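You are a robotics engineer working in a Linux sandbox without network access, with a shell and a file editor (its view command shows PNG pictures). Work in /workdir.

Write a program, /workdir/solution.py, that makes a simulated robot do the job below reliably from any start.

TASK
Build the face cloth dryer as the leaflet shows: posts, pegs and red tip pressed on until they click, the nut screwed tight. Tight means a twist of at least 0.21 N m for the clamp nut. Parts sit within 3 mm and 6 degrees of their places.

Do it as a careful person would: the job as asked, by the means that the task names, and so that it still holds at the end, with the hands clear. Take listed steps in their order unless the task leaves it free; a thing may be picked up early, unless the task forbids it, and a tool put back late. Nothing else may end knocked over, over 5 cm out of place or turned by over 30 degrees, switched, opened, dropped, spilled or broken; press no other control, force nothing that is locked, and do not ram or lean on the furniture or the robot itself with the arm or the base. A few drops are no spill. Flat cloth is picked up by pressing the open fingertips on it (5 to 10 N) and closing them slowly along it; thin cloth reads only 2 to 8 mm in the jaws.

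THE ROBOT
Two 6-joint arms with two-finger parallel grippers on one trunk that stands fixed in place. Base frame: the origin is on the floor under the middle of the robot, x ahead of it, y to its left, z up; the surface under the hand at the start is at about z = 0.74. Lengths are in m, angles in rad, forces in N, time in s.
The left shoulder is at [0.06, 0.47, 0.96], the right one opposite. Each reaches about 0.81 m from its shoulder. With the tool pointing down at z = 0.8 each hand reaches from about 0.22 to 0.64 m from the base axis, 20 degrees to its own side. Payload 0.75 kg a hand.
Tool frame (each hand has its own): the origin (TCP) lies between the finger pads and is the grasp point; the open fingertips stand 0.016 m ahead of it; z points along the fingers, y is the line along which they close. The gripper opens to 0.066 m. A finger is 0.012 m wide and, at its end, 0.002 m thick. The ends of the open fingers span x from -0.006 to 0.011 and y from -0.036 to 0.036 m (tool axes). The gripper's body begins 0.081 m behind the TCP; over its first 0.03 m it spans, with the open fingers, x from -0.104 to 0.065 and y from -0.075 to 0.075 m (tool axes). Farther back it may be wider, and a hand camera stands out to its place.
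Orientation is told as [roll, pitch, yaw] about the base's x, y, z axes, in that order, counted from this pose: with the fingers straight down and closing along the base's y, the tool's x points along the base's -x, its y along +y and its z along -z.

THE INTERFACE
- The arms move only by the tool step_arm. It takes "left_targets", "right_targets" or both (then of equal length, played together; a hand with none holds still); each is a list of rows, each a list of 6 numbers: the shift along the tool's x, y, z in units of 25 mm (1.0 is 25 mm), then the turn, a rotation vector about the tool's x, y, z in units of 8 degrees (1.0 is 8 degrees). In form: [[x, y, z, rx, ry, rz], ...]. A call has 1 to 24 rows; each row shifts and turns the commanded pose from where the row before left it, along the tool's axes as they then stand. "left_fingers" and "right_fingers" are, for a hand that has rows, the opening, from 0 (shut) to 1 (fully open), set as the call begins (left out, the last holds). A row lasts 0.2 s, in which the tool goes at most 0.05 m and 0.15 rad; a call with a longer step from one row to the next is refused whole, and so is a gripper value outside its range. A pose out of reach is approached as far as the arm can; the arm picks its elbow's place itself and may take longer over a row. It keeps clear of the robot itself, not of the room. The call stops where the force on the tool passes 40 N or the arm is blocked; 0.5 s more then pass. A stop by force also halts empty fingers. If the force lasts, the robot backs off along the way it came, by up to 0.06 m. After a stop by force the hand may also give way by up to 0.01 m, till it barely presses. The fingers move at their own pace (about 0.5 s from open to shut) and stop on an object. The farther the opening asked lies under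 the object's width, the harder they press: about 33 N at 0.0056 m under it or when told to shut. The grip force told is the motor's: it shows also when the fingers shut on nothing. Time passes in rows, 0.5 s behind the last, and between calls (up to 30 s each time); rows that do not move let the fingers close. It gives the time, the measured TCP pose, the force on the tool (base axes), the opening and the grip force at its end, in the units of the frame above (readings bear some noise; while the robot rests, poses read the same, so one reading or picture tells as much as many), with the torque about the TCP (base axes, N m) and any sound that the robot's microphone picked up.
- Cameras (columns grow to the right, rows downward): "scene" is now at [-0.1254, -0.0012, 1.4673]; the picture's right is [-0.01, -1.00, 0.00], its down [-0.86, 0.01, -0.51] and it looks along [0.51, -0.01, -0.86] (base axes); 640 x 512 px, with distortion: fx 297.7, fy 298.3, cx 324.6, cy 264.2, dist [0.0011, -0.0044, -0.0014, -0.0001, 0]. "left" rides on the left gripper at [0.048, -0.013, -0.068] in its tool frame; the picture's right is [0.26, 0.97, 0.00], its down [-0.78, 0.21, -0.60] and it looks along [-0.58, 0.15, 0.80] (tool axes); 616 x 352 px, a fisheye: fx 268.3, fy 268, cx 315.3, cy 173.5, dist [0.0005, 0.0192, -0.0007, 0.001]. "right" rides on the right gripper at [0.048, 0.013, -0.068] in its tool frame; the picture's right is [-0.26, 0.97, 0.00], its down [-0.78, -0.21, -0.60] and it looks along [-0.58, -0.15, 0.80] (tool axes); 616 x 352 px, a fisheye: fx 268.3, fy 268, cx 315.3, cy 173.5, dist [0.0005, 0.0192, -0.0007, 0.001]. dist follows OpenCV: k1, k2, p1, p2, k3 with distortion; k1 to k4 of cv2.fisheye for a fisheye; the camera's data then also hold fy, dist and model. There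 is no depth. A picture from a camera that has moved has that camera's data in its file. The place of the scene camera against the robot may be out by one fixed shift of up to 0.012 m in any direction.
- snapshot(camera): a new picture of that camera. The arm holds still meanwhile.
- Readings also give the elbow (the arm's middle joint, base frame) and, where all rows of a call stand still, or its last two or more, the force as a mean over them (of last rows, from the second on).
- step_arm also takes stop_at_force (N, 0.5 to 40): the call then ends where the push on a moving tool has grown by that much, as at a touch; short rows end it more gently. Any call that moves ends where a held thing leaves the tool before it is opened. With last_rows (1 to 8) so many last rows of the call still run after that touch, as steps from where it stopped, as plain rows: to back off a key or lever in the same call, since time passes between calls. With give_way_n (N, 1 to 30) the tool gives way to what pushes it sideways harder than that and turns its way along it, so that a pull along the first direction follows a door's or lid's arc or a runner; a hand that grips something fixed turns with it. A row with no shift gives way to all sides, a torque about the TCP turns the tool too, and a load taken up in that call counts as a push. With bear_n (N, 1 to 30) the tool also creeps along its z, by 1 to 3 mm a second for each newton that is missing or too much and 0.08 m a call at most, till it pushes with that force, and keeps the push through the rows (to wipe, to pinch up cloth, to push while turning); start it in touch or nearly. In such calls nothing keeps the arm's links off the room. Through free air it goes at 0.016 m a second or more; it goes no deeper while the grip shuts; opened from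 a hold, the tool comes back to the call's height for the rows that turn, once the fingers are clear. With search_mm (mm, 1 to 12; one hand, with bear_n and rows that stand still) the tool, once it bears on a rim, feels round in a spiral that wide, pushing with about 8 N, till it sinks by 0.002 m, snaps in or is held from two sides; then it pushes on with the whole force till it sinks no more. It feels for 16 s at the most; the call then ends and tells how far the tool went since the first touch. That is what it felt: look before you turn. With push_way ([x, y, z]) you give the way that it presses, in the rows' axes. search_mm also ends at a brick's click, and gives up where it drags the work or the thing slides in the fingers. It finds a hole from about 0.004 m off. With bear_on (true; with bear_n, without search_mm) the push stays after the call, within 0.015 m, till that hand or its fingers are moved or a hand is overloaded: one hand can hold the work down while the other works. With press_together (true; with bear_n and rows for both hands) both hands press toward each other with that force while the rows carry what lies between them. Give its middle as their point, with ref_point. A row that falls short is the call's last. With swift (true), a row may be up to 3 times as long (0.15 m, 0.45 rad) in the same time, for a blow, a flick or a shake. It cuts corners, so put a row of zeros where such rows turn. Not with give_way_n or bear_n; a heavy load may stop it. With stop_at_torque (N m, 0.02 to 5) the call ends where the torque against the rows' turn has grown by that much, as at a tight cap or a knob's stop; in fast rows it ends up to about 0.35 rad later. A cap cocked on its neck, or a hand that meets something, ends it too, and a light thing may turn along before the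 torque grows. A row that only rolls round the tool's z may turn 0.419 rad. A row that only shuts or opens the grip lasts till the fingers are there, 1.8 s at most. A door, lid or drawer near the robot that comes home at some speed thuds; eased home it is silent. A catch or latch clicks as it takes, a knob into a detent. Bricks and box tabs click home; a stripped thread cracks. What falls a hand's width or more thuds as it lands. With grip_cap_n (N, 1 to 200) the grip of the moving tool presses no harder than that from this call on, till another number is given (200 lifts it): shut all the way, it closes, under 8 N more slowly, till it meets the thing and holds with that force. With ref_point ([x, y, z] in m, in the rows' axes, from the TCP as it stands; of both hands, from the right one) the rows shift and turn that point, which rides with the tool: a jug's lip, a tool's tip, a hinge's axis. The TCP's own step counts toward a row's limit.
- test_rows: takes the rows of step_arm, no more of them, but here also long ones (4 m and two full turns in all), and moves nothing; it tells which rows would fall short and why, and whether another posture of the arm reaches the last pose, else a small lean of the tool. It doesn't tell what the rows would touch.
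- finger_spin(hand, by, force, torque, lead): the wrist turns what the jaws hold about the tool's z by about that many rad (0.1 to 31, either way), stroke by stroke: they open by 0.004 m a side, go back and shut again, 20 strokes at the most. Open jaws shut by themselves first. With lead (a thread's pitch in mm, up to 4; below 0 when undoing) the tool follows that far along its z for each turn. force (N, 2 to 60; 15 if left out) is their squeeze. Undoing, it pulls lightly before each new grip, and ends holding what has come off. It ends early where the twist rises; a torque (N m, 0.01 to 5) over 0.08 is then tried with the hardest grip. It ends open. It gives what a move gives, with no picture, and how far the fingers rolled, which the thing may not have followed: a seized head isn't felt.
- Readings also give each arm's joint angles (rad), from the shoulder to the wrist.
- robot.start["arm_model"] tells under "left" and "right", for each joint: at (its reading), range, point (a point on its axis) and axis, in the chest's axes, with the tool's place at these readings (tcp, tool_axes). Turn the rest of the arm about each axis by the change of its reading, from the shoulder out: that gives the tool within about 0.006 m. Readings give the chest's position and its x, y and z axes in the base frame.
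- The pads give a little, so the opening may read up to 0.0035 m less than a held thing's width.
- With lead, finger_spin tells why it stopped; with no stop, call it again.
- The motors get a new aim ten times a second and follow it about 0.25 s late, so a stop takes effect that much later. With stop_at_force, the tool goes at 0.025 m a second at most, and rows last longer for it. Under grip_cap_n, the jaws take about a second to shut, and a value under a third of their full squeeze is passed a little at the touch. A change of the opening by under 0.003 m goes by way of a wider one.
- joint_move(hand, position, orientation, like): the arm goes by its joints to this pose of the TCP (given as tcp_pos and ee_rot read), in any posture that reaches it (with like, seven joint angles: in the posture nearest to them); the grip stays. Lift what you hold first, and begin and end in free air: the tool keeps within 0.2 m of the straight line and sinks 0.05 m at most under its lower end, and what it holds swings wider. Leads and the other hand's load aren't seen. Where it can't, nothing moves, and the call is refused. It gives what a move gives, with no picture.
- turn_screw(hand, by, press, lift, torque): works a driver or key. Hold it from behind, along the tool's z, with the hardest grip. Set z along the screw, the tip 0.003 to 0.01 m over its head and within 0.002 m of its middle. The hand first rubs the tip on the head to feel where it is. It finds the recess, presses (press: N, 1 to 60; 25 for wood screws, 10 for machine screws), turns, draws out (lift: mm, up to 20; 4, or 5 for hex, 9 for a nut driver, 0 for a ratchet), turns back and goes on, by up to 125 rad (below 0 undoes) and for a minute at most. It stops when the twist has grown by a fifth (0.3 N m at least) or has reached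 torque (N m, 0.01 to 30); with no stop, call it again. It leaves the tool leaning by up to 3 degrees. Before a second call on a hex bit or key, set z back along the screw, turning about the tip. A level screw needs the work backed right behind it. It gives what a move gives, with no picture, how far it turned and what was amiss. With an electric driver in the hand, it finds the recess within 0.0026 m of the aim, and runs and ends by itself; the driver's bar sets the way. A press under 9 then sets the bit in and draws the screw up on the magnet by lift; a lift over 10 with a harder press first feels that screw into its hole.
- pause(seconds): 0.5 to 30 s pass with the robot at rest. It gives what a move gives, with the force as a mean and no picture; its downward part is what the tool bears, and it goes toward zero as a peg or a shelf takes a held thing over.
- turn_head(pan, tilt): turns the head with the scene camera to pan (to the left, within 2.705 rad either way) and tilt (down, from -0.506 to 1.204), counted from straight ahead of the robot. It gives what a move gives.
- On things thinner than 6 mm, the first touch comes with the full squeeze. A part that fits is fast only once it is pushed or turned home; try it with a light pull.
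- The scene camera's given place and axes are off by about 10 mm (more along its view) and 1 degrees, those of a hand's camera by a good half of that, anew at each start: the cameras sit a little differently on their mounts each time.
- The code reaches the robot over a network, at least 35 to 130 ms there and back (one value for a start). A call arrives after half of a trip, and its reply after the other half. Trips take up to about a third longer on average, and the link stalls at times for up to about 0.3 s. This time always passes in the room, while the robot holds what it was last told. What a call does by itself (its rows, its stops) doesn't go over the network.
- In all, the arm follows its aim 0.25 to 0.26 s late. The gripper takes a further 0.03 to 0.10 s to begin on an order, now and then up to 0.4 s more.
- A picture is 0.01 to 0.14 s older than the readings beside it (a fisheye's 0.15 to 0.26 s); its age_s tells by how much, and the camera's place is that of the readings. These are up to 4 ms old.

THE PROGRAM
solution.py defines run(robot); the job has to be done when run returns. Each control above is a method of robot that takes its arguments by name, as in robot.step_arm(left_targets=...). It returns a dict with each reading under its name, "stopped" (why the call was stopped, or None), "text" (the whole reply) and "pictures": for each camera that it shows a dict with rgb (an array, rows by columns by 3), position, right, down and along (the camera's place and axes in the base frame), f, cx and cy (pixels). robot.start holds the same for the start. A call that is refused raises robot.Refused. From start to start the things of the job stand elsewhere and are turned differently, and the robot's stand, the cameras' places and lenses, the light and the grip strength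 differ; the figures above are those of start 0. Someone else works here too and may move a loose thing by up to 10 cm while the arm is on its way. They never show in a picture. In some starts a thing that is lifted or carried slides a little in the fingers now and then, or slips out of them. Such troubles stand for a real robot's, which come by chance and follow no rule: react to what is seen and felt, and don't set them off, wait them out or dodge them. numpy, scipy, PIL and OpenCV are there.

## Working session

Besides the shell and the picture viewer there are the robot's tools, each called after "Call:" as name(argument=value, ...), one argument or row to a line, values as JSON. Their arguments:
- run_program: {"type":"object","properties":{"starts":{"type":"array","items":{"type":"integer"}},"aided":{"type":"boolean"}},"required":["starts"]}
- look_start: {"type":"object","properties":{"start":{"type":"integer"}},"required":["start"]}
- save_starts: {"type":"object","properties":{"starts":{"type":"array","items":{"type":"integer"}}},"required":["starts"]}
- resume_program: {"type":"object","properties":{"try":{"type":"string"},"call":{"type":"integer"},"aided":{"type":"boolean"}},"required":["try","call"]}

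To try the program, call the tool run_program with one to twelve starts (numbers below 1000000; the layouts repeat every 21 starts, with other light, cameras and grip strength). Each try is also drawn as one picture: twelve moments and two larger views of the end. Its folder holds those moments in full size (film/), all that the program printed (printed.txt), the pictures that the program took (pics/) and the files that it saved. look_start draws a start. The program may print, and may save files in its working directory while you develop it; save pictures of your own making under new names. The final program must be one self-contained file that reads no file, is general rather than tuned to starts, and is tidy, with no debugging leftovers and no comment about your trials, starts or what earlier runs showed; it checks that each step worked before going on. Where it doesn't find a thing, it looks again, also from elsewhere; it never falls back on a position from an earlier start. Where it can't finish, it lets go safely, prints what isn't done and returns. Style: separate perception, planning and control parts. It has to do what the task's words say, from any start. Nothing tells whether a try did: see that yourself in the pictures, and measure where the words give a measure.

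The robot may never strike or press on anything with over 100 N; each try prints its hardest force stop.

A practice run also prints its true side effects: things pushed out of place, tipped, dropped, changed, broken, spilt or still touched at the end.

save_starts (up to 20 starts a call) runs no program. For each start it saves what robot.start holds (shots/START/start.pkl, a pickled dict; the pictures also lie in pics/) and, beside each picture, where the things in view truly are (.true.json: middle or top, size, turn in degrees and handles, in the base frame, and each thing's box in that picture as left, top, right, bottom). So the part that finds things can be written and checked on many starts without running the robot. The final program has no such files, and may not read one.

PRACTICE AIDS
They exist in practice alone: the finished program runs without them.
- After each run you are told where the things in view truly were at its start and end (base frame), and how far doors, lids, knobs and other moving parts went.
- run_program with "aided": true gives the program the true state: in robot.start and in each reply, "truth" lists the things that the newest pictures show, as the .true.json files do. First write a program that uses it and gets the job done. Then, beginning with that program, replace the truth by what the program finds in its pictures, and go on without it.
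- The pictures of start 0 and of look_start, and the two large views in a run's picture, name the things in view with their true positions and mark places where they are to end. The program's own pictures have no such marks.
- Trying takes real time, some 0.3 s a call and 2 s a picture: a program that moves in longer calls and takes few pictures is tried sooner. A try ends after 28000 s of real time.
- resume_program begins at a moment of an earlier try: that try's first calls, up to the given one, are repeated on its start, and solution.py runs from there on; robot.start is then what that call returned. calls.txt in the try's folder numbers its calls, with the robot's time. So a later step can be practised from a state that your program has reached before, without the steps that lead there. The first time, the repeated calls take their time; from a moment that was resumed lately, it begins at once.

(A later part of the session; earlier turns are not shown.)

```bash
cd /workdir; cat src/k_task.py
```

```text
# ======================================================================
# The job
# ======================================================================

def note(*words):
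    print(*words)


def in_lane(part, lane):
    return part.kind.cloud.room(part.pose[None], lane, 9 * MM)[0] < 8 * MM


class Builder:
    PATIENCE = 12

    def __init__(self, robot):
        self.rng = np.random.default_rng(0)
        self.world = World(make_hands(robot.start))
        self.link = Link(robot, self.world.hands)
        self.planner = Planner(self.world, self.rng)
        self.mover = Mover(self.link, self.world, self.rng)
        self.scout = Scout(self.link, self.world, self.planner, self.mover, self.rng)
        self.servos = self.mover.servos

    # ---- taking, handing over and putting down

    def close_on(self, hand, part, approach, span, gap, index):
        """Bring the open fingers from where they hover to straddle a span of the part, and shut them in the grip of this index."""
        grip, width = part.kind.grips[index], part.kind.widths[index]
        servo, goal = self.servos[hand], part.pose @ approach
        try:
            for back, step, tolerance in ((12, 12, [1.2, 1.2, 3]), (0, 5, [1.8, 1.8, 1.3])):
                if servo.line(goal @ shift(z=-back * MM), step * MM, span + 2 * gap if back else None):
                    raise Trouble(f"the fingers are blocked on their way to the {part.name}")
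                servo.settle(goal @ shift(z=-back * MM), np.array(tolerance) * MM, 2)
            x, y, z = (inv(goal) @ hand.tool)[:3, 3]
            servo.fingers(0)
            note("  grip", part.name, hand.name, "miss", np.round([x / MM, y / MM, z / MM], 1), "width %.1f/%.1f" % (hand.opening / MM, width / MM))
            if not width - 5 * MM < hand.opening < span + 3.5 * MM:
                raise Trouble(f"the fingers missed the {part.name}")
        except Trouble:
            part.failures += 1
            servo.fingers(max(span, hand.opening) + 2 * gap)
            servo.line(hand.tool @ shift(z=-self.planner.HOVER))
            raise
        hand.load, hand.grip, hand.width = part, grip @ shift(x, 0, z), width

    def let_go(self, hand, gap=Kind.GAP):
        servo, hand.load = self.servos[hand], None
        servo.fingers(hand.width + 2 * gap)
        servo.line(hand.tool @ shift(z=-self.planner.BACK - 5 * MM))

    def take(self, part, choices, i):
        """Close on a part that lies on the table; False if it was not where it had been seen."""
        hand = choices.hand
        approach, span, _, index = (column[i] for column in part.kind.approaches)
        part.pose = expected = choices.poses[i]
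        hover = expected @ approach @ shift(z=-self.planner.HOVER)
        q, narrow = hand.nearest(hover, choices.postures[i]), span + 2 * choices.gaps[i]
        roomy = gripper_room(hover[None], WIDE_OPEN, self.world.obstacles())[0] > 7 * MM
        self.mover.make_room(hand, [q, choices.postures[i]])
        self.mover.travel(hand, q, WIDE_OPEN if roomy else narrow)
        share, = self.scout.measure([self.link.picture(hand)], {part: spread([3, 3, 1], [3, 3, 4])})
        note("  look", part.name, "%.2f" % share, np.round(offset(part.pose, expected) / ([MM] * 3 + [DEG] * 3), 1))
        if share < self.scout.PLAIN - 0.08 * part.doubts and part.colour:
            part.pose, part.doubts = expected, part.doubts + 1
            part.lose()
            raise Trouble(f"the {part.name} is not where it was seen")
        if part.shape.differs(part.pose, expected):
            return False
        self.close_on(hand, part, approach, span, choices.gaps[i], index)
        return True

    def pick(self, part, choices, i):
        if not self.take(part, choices, i):
            return None
        hand = choices.hand
        self.servos[hand].line(raised(hand.tool, self.planner.LIFT + 3 * MM))
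        return hand

    def put_down(self, hand, poses):
        """Put the held part down in one of these poses or, failing that, on the nearest free place."""
        part, servo = hand.load, self.servos[hand]
        near = islice(self.planner.spots(part, lambda places: 3 * np.linalg.norm(places - part.middle, axis=1)), 25)
        while True:
            choice = self.planner.placings(hand, part, poses, joining=False, held=True) if len(poses) else None
            if choice and np.isfinite(choice.costs[0]):
                break
            poses = next(near, None)
            if poses is None:
                raise Trouble(f"there is no place for the {part.name}")
        q = hand.nearest(raised(choice.poses[0], self.planner.LIFT) @ hand.grip, choice.postures[0])
        self.mover.make_room(hand, [q, choice.postures[0]])
        self.mover.travel(hand, q)
        servo.line(raised(choice.poses[0], 7 * MM) @ hand.grip)
        servo.line(raised(choice.poses[0], -2 * MM) @ hand.grip, step=3 * MM)
        rested = shift(*(part.middle - apply(choice.poses[0], part.shape.middle)) * [1, 1, 0]) @ choice.poses[0]
        self.let_go(hand, choice.gaps[0])
        part.pose = rested
        if self.scout.measure([self.link.picture(hand)], {part: spread([4, 4, 1], [3, 3, 6])})[0] < self.scout.SURE:
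            part.pose = rested

    def hand_over(self, giver, costs, copies):
        """Pass the held part to the other hand, in the cheapest of its grips that both arms can meet for."""
        part, taker = giver.load, giver.other
        kind = part.kind
        for i in varied(kind.grips, costs, 8):
            grip = kind.shape.copies[copies[i]] @ kind.grips[i]
            meeting = self.planner.meeting(giver, grip)
            if meeting:
                break
        else:
            raise Trouble(f"the hands cannot meet to pass the {part.name}")
        self.mover.make_room(giver, [meeting[0]])
        self.mover.travel(giver, meeting[0])
        hover = taker.nearest(part.pose @ grip @ shift(z=-self.planner.HOVER), meeting[1])
        self.mover.travel(taker, hover, 50 * MM, may_send_away=False)
        pictures = [self.link.picture(giver), self.link.picture(taker)]
        before = part.pose
        share, = self.scout.measure(pictures, {part: held_doubt(giver) + spread(2.5, 0.5)}, anchor=1)
        note("  meet", part.name, "%.2f" % share, np.round(offset(part.pose, before) / ([MM] * 3 + [DEG] * 3), 1))
        giver.grip = inv(part.pose) @ giver.tool
        if part.shape.differs(part.pose, before) and np.linalg.norm(offset(part.pose, before)[3:]) > 0.4:
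            return giver
        part.pose = part.pose @ kind.shape.copies[copies[i]]
        giver.grip = inv(part.pose) @ giver.tool
        self.close_on(taker, part, kind.grips[i], kind.widths[i], kind.GAP, i)
        self.let_go(giver)
        return taker

    def fetch(self, parts, places):
        """Get one of these like parts into a hand, in a grip that is fit for joining it at one of the places."""
        planner, kind = self.planner, parts[0].kind
        goals = [parent.pose @ seat for parent, seat in places]
        levels = planner.prospects(parts[0], goals)
        hand, handovers = next((hand for hand in self.world.hands if hand.load), None), 0
        for _ in range(10):
            if not hand:
                known = [part for part in parts if part.pose is not None and not part.parent]
                if not known:
                    raise Trouble(f"no {parts[0].name} is to be found")
                cost, part, choices, i = planner.best_pick(known, levels[-1])
                note(" pick", parts[0].name, "%.2f" % cost, choices and choices.hand.name,
                     [[round(float(level[h].min()), 2) for h in self.world.hands] for level in levels])
                if kind.stands and cost > planner.REGRASP + 0.5:
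                    if self.ferry(known[0], levels[0], cost):
                        continue
                if not np.isfinite(cost):
                    raise Trouble(f"there is no way to take the {parts[0].name}")
                hand, handovers = self.pick(part, choices, i), 0
                continue
            direct = planner.placings(hand, hand.load, goals, joining=True, held=True).costs[0]
            if kind.stands:
                return hand
            costs, copies = planner.partners(kind, hand.grip, hand.width)
            costs = costs + planner.HANDOVER + kind.weakness + levels[1 if handovers % 3 == 0 else 0][hand.other]
            note("  direct %.2f handover %.2f" % (direct, costs.min()))
            if np.isfinite(direct) and direct <= costs.min() + 0.2:
                return hand
            hand, handovers = self.hand_over(hand, costs, copies), handovers + 1
        raise Trouble(f"the {parts[0].name} could not be brought into a good grip")

    def move(self, part, poses, choices, i):
        hand = self.pick(part, choices, i)
        if hand:
            self.put_down(hand, poses)

    def ferry(self, part, onward, direct_cost=np.inf):
        """Move a part to where it is easier to take, if that is worth it."""
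        for cost, poses in self.planner.ferry_spots(part, onward):
            first, choices, i = self.planner.best_move(part, poses)
            note("  ferry %.2f + %.2f" % (first, cost))
            if 0.5 * first + self.planner.REGRASP + cost < direct_cost:
                self.move(part, poses, choices, i)
                return True
        return False

    # ---- making room for the dryer

    def tidy(self, part, dryer, lane):
        """Move a part if it lies in the foot's lane or if the dryer would be in the way of taking it."""
        world, planner, kind = self.world, self.planner, part.kind
        anyhow = onward = {hand: np.zeros(len(kind.grips)) for hand in world.hands}
        with world.imagining(dryer, part.name):
            if kind.stands:
                onward = planner.prospects(part, [dryer[part.name][0].pose])[0]
        for _ in range(4):
            if part.pose is None:
                return
            with world.imagining(dryer, part.name):
                later = planner.best_pick([part], onward)[0] - min(costs.min() for costs in onward.values())
            if not in_lane(part, lane) and (later < 1 or later < planner.best_pick([part], anyhow)[0] + 0.7):
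                return
            note(" tidy", part.name, part.middle, "lane" if in_lane(part, lane) else "later %.1f" % later)
            receiver = min(world.hands, key=lambda hand: onward[hand].min() + 10 * np.linalg.norm(part.middle - hand.shoulder))

            def rate(places):
                reach = np.linalg.norm((places - receiver.shoulder)[:, :2], axis=1)
                from_site = np.linalg.norm(places - dryer["foot"][0].middle, axis=1)
                return 8 * np.abs(reach - 0.42) + 2 * ramp(from_site, 0.3, 0.1) + np.linalg.norm(places - part.middle, axis=1)

            best = (np.inf,)
            for poses in islice(planner.spots(part, rate, lane), 8):
                with world.imagining(dryer, part.name):
                    if not kind.stands or planner.best_pick([part], onward, poses)[0] < 2:
                        best = min(best, (*planner.best_move(part, poses), poses), key=lambda option: option[0])
                if best[0] < 1:
                    break
            if np.isfinite(best[0]):
                hand = self.pick(part, *best[1:3])
                if hand:
                    with world.imagining(dryer, part.name):
                        choice = planner.placings(hand, part, best[3], joining=False, held=True)
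                    self.put_down(hand, choice.poses[:1] if np.isfinite(choice.costs[0]) else best[3])
            elif not self.ferry(part, {receiver: anyhow[receiver], receiver.other: anyhow[receiver] + np.inf}):
                return

    def place_foot(self):
        """Slide the foot to where both hands can work on it, once the way is clear."""
        world, foot = self.world, self.world.foot
        site = self.planner.foot_site()
        note("site", site, "from", foot.pose[:3, 3], [round(float(np.linalg.norm((site - h.shoulder)[:2])), 3) for h in world.hands])
        tidied = False
        for _ in range(8):
            way = (site - foot.pose[:3, 3]) * [1, 1, 0]
            lane = [foot.moved(shift(*way * share) @ foot.pose) for share in np.linspace(0.1, 1, 10)]
            there = np.linalg.norm(way) < 5 * MM
            if there or not tidied or any(in_lane(part, lane) for part in world.loose()):
                for part in world.loose():
                    self.tidy(part, world.finished(site), lane)
                tidied = True
            if there:
                return
            if not any(in_lane(part, lane) for part in world.loose()):
                self.slide_foot(way)
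        raise Trouble("the foot could not be brought to its place")

    def slide_foot(self, way):
        foot, best = self.world.foot, (np.inf,)
        for hand in self.world.hands:
            choices = self.planner.pickings(hand, foot)
            ends = shift(*way) @ choices.poses @ foot.kind.grips
            costs = choices.costs + hand.strain(hand.nearest(ends, choices.postures)) + foot.kind.flaws
            costs += np.where(gripper_room(ends, WIDE_OPEN, self.world.obstacles(foot)) > 5 * MM, 0, np.inf)
            best = min(best, (costs.min(), choices, costs.argmin()), key=lambda option: option[0])
        if not np.isfinite(best[0]):
            raise Trouble("no hand can slide the foot")
        if not self.take(foot, *best[1:]):
            return
        hand = best[1].hand
        servo, goal, level = self.servos[hand], shift(*way) @ hand.tool, foot.pose
        try:
            servo.line(goal)
            servo.settle(goal, np.array([4, 4, 20]) * MM, 6)
            servo.relax()
        finally:
            self.let_go(hand, 8 * MM)
            foot.pose = shift(*(foot.pose[:2, 3] - level[:2, 3])) @ level
        share, = self.scout.measure([self.link.picture(hand)], {foot: spread([5, 5, 0.5], [0.2, 0.2, 12])})
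        note("  foot %.2f" % share, foot.pose[:3, 3])

    # ---- joining

    def add(self, name, places):
        """Join one more part of this name at one of the places."""
        hand = self.fetch(self.world.parts[name], places)
        (Screwing if name == "nut" else Joining)(self, hand, places).run()

    # ---- the whole job

    def next_step(self):
        """Do the next thing that the leaflet asks for; False if there is none."""
        world = self.world
        if not world.surveyed:
            self.scout.survey()
            world.surveyed = True
        elif not world.foot_placed:
            self.place_foot()
            world.foot_placed = True
        elif world.open_steps():
            self.add(*world.open_steps()[0])
        else:
            return False
        return True

    def build(self):
        troubles = 0
        while troubles < self.PATIENCE:
            try:
                if troubles:
                    self.scout.search_missing()
                if not self.next_step():
                    break
                troubles = 0
            except Trouble as trouble:
                print("trying again:", trouble)
                troubles += 1
        for hand in self.world.hands:
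            self.mover.rest(hand)


def fmt(twist):
    return np.round(twist / ([MM] * 3 + [DEG] * 3), 1)


class Joining:
    """Puts the part that a hand holds on its seat, while the other hand watches."""

    def __init__(self, builder, hand, places):
        self.builder, self.hand, self.part, self.servo = builder, hand, hand.load, builder.servos[hand]
        self.kind, self.world, self.link = self.part.kind, builder.world, builder.link
        self.choice = builder.planner.placings(hand, self.part, [parent.pose @ seat for parent, seat in places], joining=True, held=True)
        if not np.isfinite(self.choice.costs[0]):
            raise Trouble(f"the {self.part.name} cannot be joined in this grip")
        self.place = places[self.choice.which[0]]
        self.parent = self.place[0]
        self.seat = inv(self.parent.pose) @ self.choice.poses[0]
        self.watched, self.clicks = False, self.link.clicks

    @property
    def home(self):
        return self.parent.pose @ self.seat

    def tool_at(self, height):
        return self.home @ shift(z=height) @ self.hand.grip

    def astray(self):
        """The twist from the seat to the part, in the seat's axes."""
        return offset(inv(self.home) @ self.part.pose, np.eye(4))

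    def look(self, doubt=None):
        """Measure the part and its counterpart against each other; tell whether both are confirmed."""
        hand, part, parent = self.hand, self.part, self.parent
        pictures = [self.link.picture(eye) for eye in (hand, hand.other)[:1 + self.watched]]
        before = part.pose, parent.pose
        shares = self.builder.scout.measure(pictures, {part: held_doubt(hand) if doubt is None else doubt,
                                                       parent: spread([2.5, 2.5, 2], [0.8, 0.8, 3])})
        for body in self.world.built():
            if body not in (part, parent):
                body.pose = shift(*(parent.pose - before[1])[:3, 3]) @ body.pose
        if hand.load:
            hand.grip = inv(part.pose) @ hand.tool
        note("  joint", np.round(shares, 2), fmt(offset(part.pose, before[0])), fmt(offset(parent.pose, before[1])), "astray", fmt(self.astray()))
        return min(shares) > Scout.SURE

    def confirm(self):
        """Look, and once more with wider doubts if that does not do."""
        before = self.part.pose, self.parent.pose
        if not self.look():
            self.part.pose, self.parent.pose = before
            if not self.look(9 * held_doubt(self.hand)):
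                self.parent.pose = before[1]
                raise Trouble(f"the {self.part.name} and the {self.parent.name} are not seen as expected")
        if np.linalg.norm(self.astray()[3:]) > 25 * DEG:
            raise Trouble(f"the {self.part.name} has turned in the fingers")

    def sweep(self):
        """The postures that the arm takes at work, with the first at the joint's mouth and the last well over it."""
        return [self.hand.nearest(T, self.choice.postures[0]) for T in
                (self.tool_at(self.kind.entry), self.tool_at(0), self.tool_at(0) @ shift(z=-Planner.BACK),
                 self.tool_at(self.kind.lift))]

    def approach(self):
        hand, mover, postures = self.hand, self.builder.mover, self.sweep()
        mover.make_room(hand, postures)
        mover.travel(hand, postures[-1])
        points = apply(self.home, grid([-0.006, -0.006, 0.004], [0.006, 0.006, self.kind.entry + 0.016], 0.012).reshape(-1, 3))
        self.watched = self.builder.scout.watch(hand.other, points, hand, postures)
        self.confirm()

    def hover(self, height, tolerance):
        """Come down to a height over the seat, centred to within the tolerance."""
        point = apply(inv(self.hand.grip), np.zeros(3))
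        self.servo.line(self.tool_at(height + 2 * MM))
        self.servo.settle(self.tool_at(height), np.array([tolerance, tolerance, 2 * MM]), 5, point)

    def stir(self, height, force, radius, turns=2):
        """Bear towards a height over the seat while the push leans round in circles."""
        angles = np.arange(turns * 8) * np.pi / 4
        swell = radius * np.minimum(1, np.arange(1, len(angles) + 1) / 6)[:, None]
        forces = np.vstack([np.c_[swell * np.c_[np.cos(angles), np.sin(angles)], np.full(len(angles), -force)], [[0, 0, -force]] * 2])
        return self.servo.press(self.part.pose[:3, 3], forces @ self.home[:3, :3].T, [self.tool_at(height)] * len(forces))

    def enter(self):
        """Lower the part past the mouth of the joint; tell whether it went in."""
        entry = self.kind.entry
        self.hover(entry + 3 * MM, 0.7 * MM)
        note("  before", fmt(self.astray()))
        self.servo.line(self.tool_at(entry - 6 * MM), step=2 * MM, learn=False)
        note("  lower ", fmt(self.astray()))
        for radius in (2, 3.5):
            if self.astray()[2] > entry - 3.5 * MM:
                self.stir(entry - 5 * MM, 2, radius)
                note("  stir  ", fmt(self.astray()))
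        return self.astray()[2] < entry - 3.5 * MM

    def drive(self):
        """Push the part down to its seat, and on till it clicks if it is one that does."""
        down = -self.home[:3, 2]
        self.servo.line(self.tool_at(0), step=4 * MM, learn=False)
        note("  drive ", fmt(self.astray()))
        for force in (5, 9, 13, 18, 24) if self.kind.clicks else (4, 8):
            self.servo.press(self.part.pose[:3, 3], [down * force] * 3, [self.tool_at(0)] * 3)
            note("  press ", force, fmt(self.astray()))
            if self.astray()[2] < 2 * MM and (self.link.clicks > self.clicks or not self.kind.clicks):
                break
        self.servo.relax()

    def insert(self):
        kind = self.kind
        try:
            if kind.clear > kind.entry:
                self.servo.line(self.tool_at(kind.clear + 8 * MM))
                self.confirm()
                self.hover(kind.clear + 3 * MM, 1 * MM)
            for _ in range(4):
                self.servo.line(self.tool_at(kind.entry + 8 * MM))
                self.confirm()
                if self.enter():
                    return
            raise Trouble(f"the {self.part.name} does not go in")
        except Trouble:
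            if self.hand.load:
                self.servo.line(raised(self.hand.tool, kind.lift - self.astray()[2]))
            raise

    def run(self):
        part = self.part
        self.approach()
        self.insert()
        self.drive()
        self.builder.let_go(self.hand, self.choice.gaps[0])
        part.parent, part.seat = self.parent, self.seat
        seen = self.look(spread([2, 2, 4], [2, 2, 4]))
        note("  RESULT", part.name, seen, "clicks", self.link.clicks - self.clicks, fmt(self.astray()))
        if not seen:
            part.lose()
            raise Trouble(f"the {part.name} is not on its seat")
        if self.astray()[2] > 4 * MM:
            part.parent = None
            raise Trouble(f"the {part.name} is not down on its seat")


class Screwing(Joining):
    """Sets the nut on its thread and turns it tight."""

    PITCH, TORQUE = 1.25, 0.3

    def sweep(self):
        postures = super().sweep()
        return postures[:1] + [q + [0, 0, 0, 0, 0, roll] for q in postures[:2] for roll in np.arange(1, 8) * np.pi / 4] + postures[1:]

    def enter(self):
        super().enter()
        self.look()
        return np.linalg.norm(self.astray()[:2]) < 1.3 * MM and self.astray()[2] < self.kind.entry + 1 * MM

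    def drive(self):
        hand, part, servo = self.hand, self.part, self.servo
        for _ in range(6):
            height = self.astray()[2]
            servo.press(part.pose[:3, 3], [-4 * self.home[:3, 2]] * 3, [self.tool_at(height)] * 3)
            note("  press ", fmt(self.astray()))
            if self.astray()[2] > height - 1.5 * MM:
                break
        servo.relax()
        hand.load = None
        for by in (6.3, 12.6, 25, 25, 25, 25, 25, 25):
            height = self.astray()[2]
            report = servo.spin(by=by, lead=self.PITCH, torque=self.TORQUE)
            note("  SPIN", by, report[report.index("head pan"):].split("\n", 1)[1:], report.split("\n")[0])
            part.pose = self.home @ shift(z=max(0, height - by / 6.28 * self.PITCH * MM))
            self.look(spread([1, 1, 5], [1.5, 1.5, 1]))
            if self.astray()[2] > height - 0.5 * MM and height < 3 * MM:
                break
            upright = turn_onto(hand.tool[:3, 2], -self.home[:3, 2]) @ hand.tool[:3, :3]
            goal = frame(upright, apply(self.home, EZ * (self.astray()[2] + 21 * MM)))
            note("  recentre", fmt(offset(goal, hand.tool)))
            servo.settle(goal, np.array([1, 1, 1.5]) * MM, 4, EZ * FINGERTIP[2])
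```

```bash
cd /workdir; cat src/j_scout.py src/g_parts.py src/c_shapes.py
```

```text
# ======================================================================
# Looking: taking pictures where they are needed, and keeping the world up to date
# ======================================================================

def held_doubt(hand):
    """How far a held part may lie from where it is thought to: it can slide on the pads and turn between them."""
    tool = hand.tool
    to_middle = about_origin(apply(tool, FINGERTIP) - hand.load.middle)
    return to_middle @ spread([3, 1, 3], [4, 8, 2.5], tool[:3, :3]) @ to_middle.T


class Scout:
    SURE, PLAIN = 0.45, 0.62

    def __init__(self, link, world, planner, mover, rng):
        self.link, self.world, self.planner, self.mover, self.rng = link, world, planner, mover, rng
        self.lenses = {hand: Picture(link.robot.start["pictures"][hand.name], hand.rig, hand.joints, WIDE_OPEN)
                       for hand in world.hands}

    def _layer(self, height):
        """An obstacle that stands for all that may lie on the table unseen."""
        return Body("unseen", slab_shape(0, 700, 0, 1500, -20, height), pose=self.world.table.pose)

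    def _corners(self):
        world = self.world
        return (np.array([world.front_edge - 0.01, world.table.pose[1, 3] + 0.02]),
                np.array([world.rack.middle[0] + 0.27, world.board.middle[1] + 0.3]))

    def survey(self):
        """Find the boards, learn the errors of both arms and their cameras, and find every part."""
        world = self.world
        for hand in world.hands:
            self.mover.travel(hand, hand.rest, WIDE_OPEN, [self._layer(150)], may_send_away=False)
        overview = self._find_furniture()
        pictures = self._tour(*self._corners(), 16)
        self._calibrate(pictures, overview)
        self._find(pictures, *self._corners())
        every = [body for body in world.things(world.leaflet) if body.colour]
        Fit(pictures, {body: spread(3, 5) if isinstance(body, Part) else spread([3, 3, 0.3], [0.1, 0.1, 1]) for body in every},
            world.things(*every), rigs=[hand.rig for hand in world.hands]).run((), (2, 1.5, 1.2))
        self.search_missing()

    def _find_furniture(self):
        world = self.world
        for pan, tilt in ((-0.1, 0.95), (-0.1, 0.8), (0.1, 1.05)):
            picture = self.link.scene_picture(pan, tilt)
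            balance_white(picture.rig, [picture], world.height)
            middles = find_boards(picture, world.height)
            if not middles:
                continue
            for body, middle in zip((world.board, world.rack), middles):
                body.pose = middle @ shift(*-body.shape.middle[:2])
            Fit([picture], {body: spread([12, 12, 0.5], [0.1, 0.1, 2]) for body in (world.board, world.rack)},
                steady=True).run((8, 5, 3), (2, 1.5))
            world.leaflet.pose = find_leaflet(picture, world.leaflet.shape, world.height, world.rack.pose)
            corner = self._table_corner([picture])
            if corner is not None and world.leaflet.pose is not None:
                world.set_table(corner @ shift(y=15 * MM))
                self._expect_posts()
                return picture
        raise Trouble("the table and its two boards are not to be seen")

    def _table_corner(self, pictures):
        """The frame at the table's near right corner, or None."""
        x, y, z = *self.world.rack.pose[:2, 3], self.world.height
        front = find_table_edge(pictures, shift(x - 0.08, y, z), (-0.3, 0.6))
        side = find_table_edge(pictures, frame(rz(np.pi / 2), (x, y - 0.42, z)), (-0.4, 0.04))
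        return None if front is None or side is None else front @ shift(y=apply(inv(front), side[:3, 3])[1])

    def _expect_posts(self):
        for name, y in (("short post", 0.0), ("threaded post", -60 * MM)):
            self.world.parts[name][0].pose = self.world.board.pose @ frame(rz(np.pi / 2), (0, y, 0))

    def _tour(self, low, high, count):
        """Pictures of a stretch of the table, from the hands that hold nothing."""
        world, unseen = self.world, [self._layer(55)]
        hands = [hand for hand in world.hands if not hand.load]
        cells = grid([*low, world.height], [*high, world.height], max(np.max(high - low) / 45, 0.01)).reshape(-1, 3)
        pictures = []
        for hand, postures in self.planner.survey_views(hands, self.lenses, cells, count, world.obstacles() + unseen).items():
            for q in postures:
                try:
                    self.mover.make_room(hand, [q])
                    self.mover.travel(hand, q, WIDE_OPEN, unseen)
                    pictures.append(self.link.picture(hand))
                except Trouble as trouble:
                    print("a view is left out:", trouble)
            if postures:
                self.mover.rest(hand)
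        return pictures

    def _calibrate(self, pictures, overview):
        """Fit the rigs to the fingers and the boards, then the other fixed things to the pictures."""
        world, rigs = self.world, [hand.rig for hand in self.world.hands]
        for rig in rigs:
            own = [picture for picture in pictures if picture.rig is rig]
            balance_white(rig, own, world.height)
            Fit(own[:4], {}, rigs=[rig], steady=True).run((40, 25, 15, 8), (4, 3, 2))
            for picture in own:
                picture.refresh()
            balance_white(rig, own, world.height)
        boards = {body: spread([15, 15, 0.3], [0.1, 0.1, 2]) for body in (world.board, world.rack)}
        Fit(pictures, boards, rigs=rigs).run((50, 35, 20, 12, 8, 5), (4, 3, 2, 1.5, 1.2))
        Fit(pictures, {world.leaflet: spread([20, 20, 0.5], [0.1, 0.1, 3])}, steady=True).run((25, 15, 8, 4), (3, 2))
        Fit([overview], {body: spread(0.1, 0.01) for body in boards}, rigs=[overview.rig], steady=True).run((12, 8, 5, 3), (2, 1.5))
        corner = self._table_corner(pictures + [overview])
        if corner is not None:
            world.set_table(corner)
        self._expect_posts()
        for name in ("short post", "threaded post"):
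            post = world.parts[name][0]
            Fit(best_pictures(pictures, post, 5), {post: spread([1.5, 1.5, 0.7], [1, 1, 2])}, world.things(post)).run()
        for lens in self.lenses.values():
            lens.refresh()

    def _find(self, pictures, low, high):
        """Look for all parts that have no known place."""
        world = self.world
        finder = Finder(pictures, world.things(), world.height, self.rng)
        for name in ("foot", "dish", "hub", "cover", "coupler", "red tip", "nut", "peg", "arm"):
            missing = [part for part in world.parts[name] if part.pose is None]
            if missing:
                near = np.maximum(low, [world.front_edge + 0.01, -9]) if missing[0].colour == "dark" else low
                finder.find(missing, near, high, upright=missing[0].kind.stands)

    def missing(self):
        return [part for parts in self.world.parts.values() for part in parts if part.pose is None]

    def search_missing(self):
        """Look for lost parts round where they were last seen, then all over the table, from new viewpoints each time."""
        low, high = self._corners()
        stretches = [(np.maximum(low, part.last_seen[:2] - 0.14), np.minimum(high, part.last_seen[:2] + 0.14), 5)
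                     for part in self.missing() if part.last_seen is not None]
        for low, high, count in stretches + [(low, high, 12)] * 2:
            if self.missing() and (high > low).all():
                note(" search", [part.name for part in self.missing()], low, high)
                self._find(self._tour(low, high, count), low, high)

    def measure(self, pictures, doubts, anchor=0):
        """Fit bodies to the pictures, exactly so in one picture's frame; tell how well each is confirmed."""
        world = self.world
        Fit(pictures, doubts, world.things(*doubts), anchor=pictures[anchor], jitter=7).lock_on(self.rng).run((), (1.5, 1.2, 1.2))
        for body in doubts:
            if body.shape.spine is not None and not body.parent:
                Judge(pictures, body, world.things()).reconsider(body)
        return [support(pictures, body, world.things(body))[0] for body in doubts]

    def watch(self, hand, points, acting, postures):
        """Bring a hand to where it sees these points, clear of the acting hand in all those postures."""
        world = self.world
        sweep = [body for q in postures for body in acting.bodies(q)]
        blockers = acting.bodies(postures[0]) + [body for body in world.things(acting.load) if body.middle[2] > 0.8]
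        eye = (acting.rig.tool(postures[0]) @ acting.rig.mount)[:3, 3]
        q = self.planner.best_view(hand, points, blockers, world.obstacles() + sweep, (10, 55), [eye])
        try:
            if q is not None:
                self.mover.travel(hand, q, WIDE_OPEN, may_send_away=False)
        except Trouble:
            return False
        return q is not None


# ======================================================================
# Planning: the parts, how they are held and where they go
# ======================================================================

def pinch(centre, closing, width, tilts, depths, lever=0.0, along=None):
    """Grasps that close on a spot, with the tool tilted about the closing line from pointing down.

    Depths tell how far the fingertips reach past the spot, in mm. The lever tells, in mm, how far a
    push along the joint's axis passes the grip; it is None where the grip is unfit for joining.
    """
    down = along if along is not None else -EZ if abs(closing[2]) < 0.5 else EX
    grasps = []
    for tilt, depth, flip in product(tilts, depths, (1, -1)):
        z, y = rot(np.multiply(closing, tilt * DEG)) @ down, np.multiply(closing, flip)
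        pose = frame(np.c_[np.cross(y, z), y, z], np.multiply(centre, MM)) @ shift(*(EZ * depth * MM - FINGERTIP))
        flaw = np.inf if lever is None else lever / 30 + 0.25 * (1 + z[2])
        grasps.append((pose, width * MM, 0.5 * ramp(depth, 5, 0) ** 2, flaw))
    return grasps


def round_pinch(height, width, depths, turns=1):
    return [grasp for k in range(turns) for grasp in
            pinch((0, 0, height), rz(k * np.pi / 3 / turns) @ EY, width, (0, 10, 20, 30, 40, 50, 60), depths)]


ALL_ROUND = range(0, 360, 15)


def leaning_pinch(centre, closing, along, width, height):
    """Weak grasps on the edges of a bar, for when the tool has to lean across it."""
    grasps = []
    for lean in np.array([-22, -12, 12, 22]) * DEG:
        across = width * np.cos(lean) + height * abs(np.sin(lean))
        grasps += [(pose, wide, 0.5 + 2 * abs(lean), flaw) for pose, wide, _, flaw in
                   pinch(centre, rot(along * lean) @ closing, across, ALL_ROUND, (0,), lever=None, along=along)]
    return grasps


def arm_grasps():
    grasps = pinch((1, 0, 5), EY, 8.6, ALL_ROUND, (1, 3.5), lever=1)
    for x in (18, 32, 46, 60, 74, 84):
        grasps += pinch((x, 0, 5), EY, 8.6, ALL_ROUND, (1, 3.5), lever=None)
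        grasps += pinch((x, 0, 5), EZ, 9.9, ALL_ROUND, (1, 3), lever=x if x < 40 else None)
    grasps += pinch((0, 0, -8), EY, 9.6, ALL_ROUND, (1, 3.5), lever=None) + pinch((0, 0, -9), EX, 11.1, ALL_ROUND, (1, 3.5), lever=None)
    grasps += pinch((94.4, 0, 16.5), EX, 6.6, ALL_ROUND, (0.5, 2.5), lever=None)
    return grasps + [grasp for x in (20, 48, 76) for grasp in leaning_pinch((x, 0, 5), EZ, EX, 9.9, 8.6)]


def peg_grasps():
    grasps = pinch((0, 0, 8), EY, 14.9, ALL_ROUND, (1, 4), lever=0) + pinch((7.6, 0, 8), EX, 30.3, ALL_ROUND, (1, 4), lever=3)
    for z, thick in ((-27, 9.8), (-16, 11)):
        grasps += pinch((16, 0, z), EX, thick, ALL_ROUND, (1, 4), lever=None)
        grasps += pinch((16, 0, z), EY, 10.4, ALL_ROUND, (1, 4), lever=None)
    grasps += pinch((16, 0, 22), EX, 15, ALL_ROUND, (1, 4), lever=None) + pinch((-1, 0, 6.85), EZ, 13.7, ALL_ROUND, (1, 3), lever=None)
    return grasps + leaning_pinch((16, 0, -18), EX, EZ, 11, 10.3)


def nut_grasps():
    """Only grips along the wrist's axis can turn it."""
    aslant = [(*grasp[:3], np.inf) for grasp in round_pinch(8.5, 31, (1.5, 4))]
    return aslant + [(pose @ shift(FINGERTIP[0]), *rest) for pose, *rest in pinch((0, 0, 8.5), EY, 31, (0,), (5,))]


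def post_grasps(heights):
    return [grasp for z in heights for grasp in pinch((0, 0, z), EX, 19, range(0, 105, 15), (7,), lever=z / 15)]


class Kind:
    """A sort of part. It meets its counterpart at `entry` over its seat and is clear of it at `clear`."""

    GAP = 4.5 * MM

    def __init__(self, shape, colour, grasps, entry=0.0, clear=None, clicks=False, stands=True, spare=20):
        self.shape, self.colour, self.clicks, self.stands = shape, colour, clicks, stands
        self.entry, self.clear = entry * MM, (clear or entry) * MM
        self.lift = self.clear + spare * MM
        self.cloud = Cloud(np.vstack(shape.skins(max(2.5 * MM, shape.radius / 14))), 0.0)
        poses, widths, weakness, flaws = (np.array(column) for column in zip(*grasps))
        fits = self._fits(poses, widths)
        self.grips, self.widths, self.weakness, self.flaws = poses[fits], widths[fits], weakness[fits], flaws[fits]
        self.partners = {}

    def _fits(self, poses, widths):
        """Whether the fingers can come round the part to each pose and close to that width."""
        itself = [Body("", self.shape, pose=np.eye(4))]
        fits = gripper_room(poses, widths + 2 * MM, itself) > -0.5 * MM
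        for back in (0, 0.012, 0.03):
            fits[fits] = gripper_room(poses[fits] @ shift(z=-back), widths[fits] + 2 * self.GAP, itself) > 2 * MM
        return fits

    @cached_property
    def approaches(self):
        """The ways to take the part from the table: tool frames, widths, costs and the grips that they end in.

        Beside the grips themselves, the fingers may straddle a bar askew: it swings into line as they close.
        """
        ways = [(self.grips, self.widths, self.weakness, np.arange(len(self.grips)))]
        if self.shape.spine is not None:
            tips, steep = apply_each(self.grips, FINGERTIP), np.abs(self.grips[:, 1, 2])
            on_spine = apply(inv(self.shape.spine), tips)
            across = np.abs(self.grips[:, :3, 1] @ self.shape.spine[:3, 2]) < 0.1
            plain = (np.linalg.norm(on_spine[:, :2], axis=1) < 2 * MM) & across & (steep > 0.6) & (steep < 0.9)
            for angle in np.array([-50, -25, 25, 50]) * DEG:
                left = np.flatnonzero(plain)
                for width in np.arange(16, 50, 3) * MM:
                    poses = np.array([shift(*tips[i]) @ frame(ry(angle), ry(angle) @ -tips[i]) @ self.grips[i] for i in left]).reshape(-1, 4, 4)
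                    fits = self._fits(poses, np.full(len(left), width))
                    ways.append((poses[fits], np.full(fits.sum(), width), self.weakness[left[fits]] + 0.5 + abs(angle), left[fits]))
                    left = left[~fits]
        return [np.concatenate(column) for column in zip(*ways)]

    def flaw_of(self, grip):
        """The flaw of the listed grip that is most like this one."""
        grips = (self.shape.copies[:, None] @ self.grips).reshape(-1, 4, 4)
        apart = np.linalg.norm(apply_each(grips, FINGERTIP) - apply(grip, FINGERTIP), axis=1) / 0.03
        return self.flaws[np.argmin(apart + np.linalg.norm(grips[:, :3, :3] - grip[:3, :3], axis=(1, 2))) % len(self.grips)]


class Part(Body):
    def __init__(self, name, kind):
        super().__init__(name, kind.shape, kind.colour)
        self.kind = kind
        self.parent = self.seat = self.last_seen = None
        self.failures = self.doubts = 0

    def lose(self):
        self.last_seen, self.pose, self.parent = self.middle, None, None


def make_parts():
    """The parts by name."""
    kinds = {
        "foot": Kind(foot_shape(), "dark", round_pinch(24, 29.2, (8,), 4)),
        "dish": Kind(dish_shape(), "teal", round_pinch(13, 40.6, (2, 4.5)), 24),
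        "short post": Kind(short_post_shape(), None, post_grasps((50, 75, 100)), 22, clicks=True, stands=False),
        "coupler": Kind(coupler_shape(), "teal", round_pinch(22, 26.8, (7,), 4), 16, clicks=True),
        "threaded post": Kind(threaded_post_shape(), None, post_grasps((40, 62, 84)), 16, clicks=True, stands=False),
        "hub": Kind(hub_shape(), "white", round_pinch(29, 28, (3, 6), 4), 34.4, 70.4),
        "arm": Kind(arm_shape(), "teal", arm_grasps(), 15.9, stands=False),
        "cover": Kind(cover_shape(), "white", round_pinch(10, 36.4, (2.5, 5)), 27, 40.5),
        "nut": Kind(nut_shape(), "dark", nut_grasps(), 24.5, spare=13),
        "red tip": Kind(tip_shape(), "red", round_pinch(9, 17, (2, 5)), 10, clicks=True),
        "peg": Kind(peg_shape(), "yellow", peg_grasps(), 10.9, clicks=True, stands=False),
    }
    return {name: [Part(name, kind) for _ in range(6 if name in ("arm", "peg") else 1)] for name, kind in kinds.items()}


# The leaflet's steps: each part, the part that it goes on, and its seats there.
STEPS = [
    ("dish", "foot", [shift(z=12 * MM)]),
    ("short post", "foot", [shift(z=14 * MM)]),
    ("coupler", "short post", [shift(z=117 * MM)]),
    ("threaded post", "coupler", [shift(z=22 * MM)]),
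    ("hub", "threaded post", [shift(z=91.6 * MM)]),
    ("arm", "hub", [frame(rz(k * np.pi / 3)) @ shift(28 * MM, 0, 20 * MM) for k in range(6)]),
    ("cover", "threaded post", [shift(z=121.5 * MM)]),
    ("nut", "threaded post", [shift(z=137.5 * MM)]),
    ("red tip", "threaded post", [shift(z=152 * MM)]),
    ("peg", "arm", [shift(94.4 * MM, 0, 9.7 * MM)]),
]


# ======================================================================
# Shapes of the parts, of their trays and of the gripper (in mm)
# ======================================================================

def foot_shape(thick=8.7, dome=12, boss=14.87, hole=14.15):
    s = Shape(1.5, symmetry=6)
    s.cylinder(boss, dome, 36, 0.3)
    s.opening(hexagon(hole), 36)
    s.solid([[*p, z] for radius, z in ((85, 0), (85, thick), (22, dome)) for p in regular(28, radius)])
    s.spacing = 4
    s.cylinder(85, 0, thick, 0.5, filled=False)
    return s.done()


def dish_shape():
    s = Shape(2, symmetry=0)
    s.cylinder(20.2, 5.6, 18)
    s.circle(15.5, 18, 1, hole=True)
    s.spacing = 4
    s.circle(66.5, 0, -1)
    s.circle(70, 18, 1)
    s.circle(67, 18, 1, hole=True)
    s.solid([[*p, z] for p in regular(28, 66.5) for z in (0, 5.6)])
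    ring = regular(20, 1.0)
    for a, b in zip(ring, np.roll(ring, -1, 0)):
        s.solid([[*(p * r), z] for p in (a, b) for r, z in ((64.5, 0), (66.5, 0), (67.9, 18), (70, 18))])
    return s.done()


def coupler_shape(flange=4.8, body=13.5, hole=13.4, low=12.3):
    s = Shape(1.2, symmetry=6)
    s.cylinder(18, 0, flange, 0.4)
    s.cylinder(body, flange, 38, 0.4)
    s.opening(hexagon(hole), 38)
    s.opening(hexagon(low), 0, -1)
    return s.done()


def hub_shape(face=20, boss=14, hole=14.3, out=28, long=11.25, wide=10.2):
    s = Shape(1.5, symmetry=6)
    s.cylinder(boss, face, 36)
    s.opening(hexagon(hole), 36)
    for k in range(6):
        s.opening(rectangle(out - long / 2, out + long / 2, -wide / 2, wide / 2), face, at=frame(rz(k * np.pi / 3)))
    s.spacing = 2.5
    s.cylinder(42, 0, face)
    return s.done()


def cover_shape(disc=2.7, cap=18.3, hole=4.5):
    s = Shape(1.5, symmetry=0)
    s.cylinder(cap, disc, 16)
    s.circle(hole, 16, 1, hole=True)
    s.spacing = 2.5
    s.cylinder(40, 0, disc)
    return s.done()


def nut_shape(r=15.5, h=13.2, hole=4.2, collar=9.75, under=3.6, sink=4.8):
    s = Shape(1.2, symmetry=0)
    s.cylinder(r, under, h)
    s.cylinder(collar, 0, under, rims=(-1,))
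    s.circle(hole, h, 1, hole=True)
    s.circle(sink, 0, -1, hole=True)
    return s.done()


def tip_shape(r=8.5, h=15.4, f=0.2, sink=4.7):
    s = Shape(1.0, symmetry=0)
    s.cylinder(r, 0, h, f)
    s.circle(sink, 0, -1, hole=True)
    return s.done()


def arm_shape(h=9.7, w=8.6, tw=9.75, tl=10.85, td=15.9, pr=3.3, ph=10.9, px=94.4, end=99.8, start=5.2, f=0.2, c=1.0, t=1.0, pf=0.7):
    s = Shape(1.2, spine=frame(ry(np.pi / 2), np.array([end - start, 0, h]) / 2 * MM))
    s.spigot(lambda inset: rectangle(inset - tl / 2, tl / 2 - inset, inset - tw / 2, tw / 2 - inset), 0, -td, c, t)
    s.cylinder(pr, h, h + ph, pf, rims=(1,), at=shift(px))
    s.spacing = 2.5
    s.prism(rectangle(-start, end, -w / 2, w / 2), 0, h, f)
    return s.done()


def peg_shape(xb=15.9, top=27.9, L=63.6, w=10.3, jo=4.5, ji=0.2, to=7.8, ti=5.1, mi=2.0, mo=6.15, ch=13.7, r=7.5, f=0.1, sink=3.9):
    s = Shape(1.3, spine=shift(xb * MM, 0, (top - L / 2) * MM))
    s.cylinder(r, 0, ch, f)
    s.circle(sink, 0, -1, hole=True)
    s.block(6, xb - 4, -3, 3, 2, ch - 2)
    s.spacing = 1.8
    for side in (1, -1):
        sections = ((top - L, ji, jo), (top - L / 2, mi, mo), (top, ti, to))
        s.loft([(z, rectangle(*sorted([side * a, side * b]), -w / 2, w / 2)) for z, a, b in sections], at=shift(xb))
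    return s.done()


def short_post_shape(lb=22, lt=16, ab=14, at=12, body=19, c=1.5, t=1.5, L=133):
    s = Shape(1.5, symmetry=6)
    s.spigot(lambda inset: hexagon(ab - 2 * inset), lb, 0, c, t)
    s.spigot(lambda inset: hexagon(at - 2 * inset), L - lt, L, c, t)
    s.spacing = 2.5
    s.prism(hexagon(body), lb, L - lt)
    return s.done()


def threaded_post_shape(lb=16, ab=13, zh=91.6, zt=126, af=14, r=3.9, body=19, c=1.4, t=1.4, L=162):
    s = Shape(1.5, symmetry=6)
    s.spigot(lambda inset: hexagon(ab - 2 * inset), lb, 0, c, t)
    s.spigot(lambda inset: hexagon(af - 2 * inset), zh, zt, c, t)
    s.cylinder(r, zt, L, 1, rims=(1,))
    s.spacing = 2.5
    s.prism(hexagon(body), lb, zh)
    return s.done()


def rack_shape():
    s = Shape(3)
    for k in range(6):
        for y in (0, -186):
            s.prism(rectangle(-9.85, 9.85, -9.85, 9.85), 0, 15, at=shift(52 * k, y))
            s.opening(rectangle(-5.7, 5.7, -5.7, 5.7), 15, at=shift(52 * k, y))
        s.prism(rectangle(-7.8, 7.8, -2.8, 2.8), 0, 15, at=shift(52 * k, -85))
    s.spacing = 5
    s.prism(rectangle(-29, 288, -243.8, 23.9), -8, 0)
    return s.done()


def board_shape(x0=114, x1=205, y0=234.3, y1=34.8, half=11.8, high=15):
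    s = Shape(3)
    for y in (0, -60):
        s.prism(rectangle(-half, half, -half, half), 0, high, at=shift(0, y))
    s.spacing = 5
    s.prism(rectangle(-x0, x1, -y0, y1), -8, 0)
    return s.done()


def leaflet_shape(half=210.5, high=260, ridge=148, deep=175):
    """A card folded like a tent, with the middle of its front's lower edge at the origin."""
    s = Shape(6)
    s.prism(np.array([[0, 0], [deep, 0], [ridge, high]]), -half, half, at=frame(rx(np.pi / 2)))
    return s.done()


def slab_shape(*bounds):
    s = Shape(10)
    s.prism(rectangle(*bounds[:4]), *bounds[4:])
    return s.done()


def palm_shape():
    """All of the gripper behind the fingers: rail, camera, body and motor."""
    s = Shape(10)
    s.prism(rectangle(-30, 22, -77, 77), -100, -73)
    s.block(20, 62, -23, 23, -93, -68)
    s.block(-40, 30, -32, 32, -200, -100)
    s.block(-115, -36, -24, 24, -142, -95)
    return s.done()


def finger_shape(zt=16.6, a0=-1.6, a1=8.3, a2=0.07, a3=1.4, d0=-19.2, d1=17.6, d2=5, d3=22.8):
    """The finger on the tool's +y side, with its tip's inner face at y = 0."""
    s = Shape(1.0)
    s.loft([(-31, rectangle(d0, d1, d2, d3)), (zt, rectangle(a0, a1, a2, a3))], rims=(1,))
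    s.solid([[x, y, z] for z, xs, ys in ((-31, (-19.3, 17), (5, 22.8)), (-55, (-28, 20), (7, 29)),
                                         (-73, (-25, 20), (5, 32))) for x in xs for y in ys])
    bump = np.vstack([regular(12, 10.0) + [19, -48], [[17, -30]]])
    s.solid([[x, y, z] for x, z in bump for y in (6, 23 if z > -35 else 27.5)])
    return s.done()


FINGER = finger_shape()
FINGER_SKINS = FINGER.skins(3 * MM)
PALM = palm_shape()
LINK = slab_shape(-40, 40, -40, 40, -30, 330)


def finger_frames(opening):
    return shift(y=opening / 2), shift(y=-opening / 2) @ np.diag([1.0, -1, 1, 1])
```

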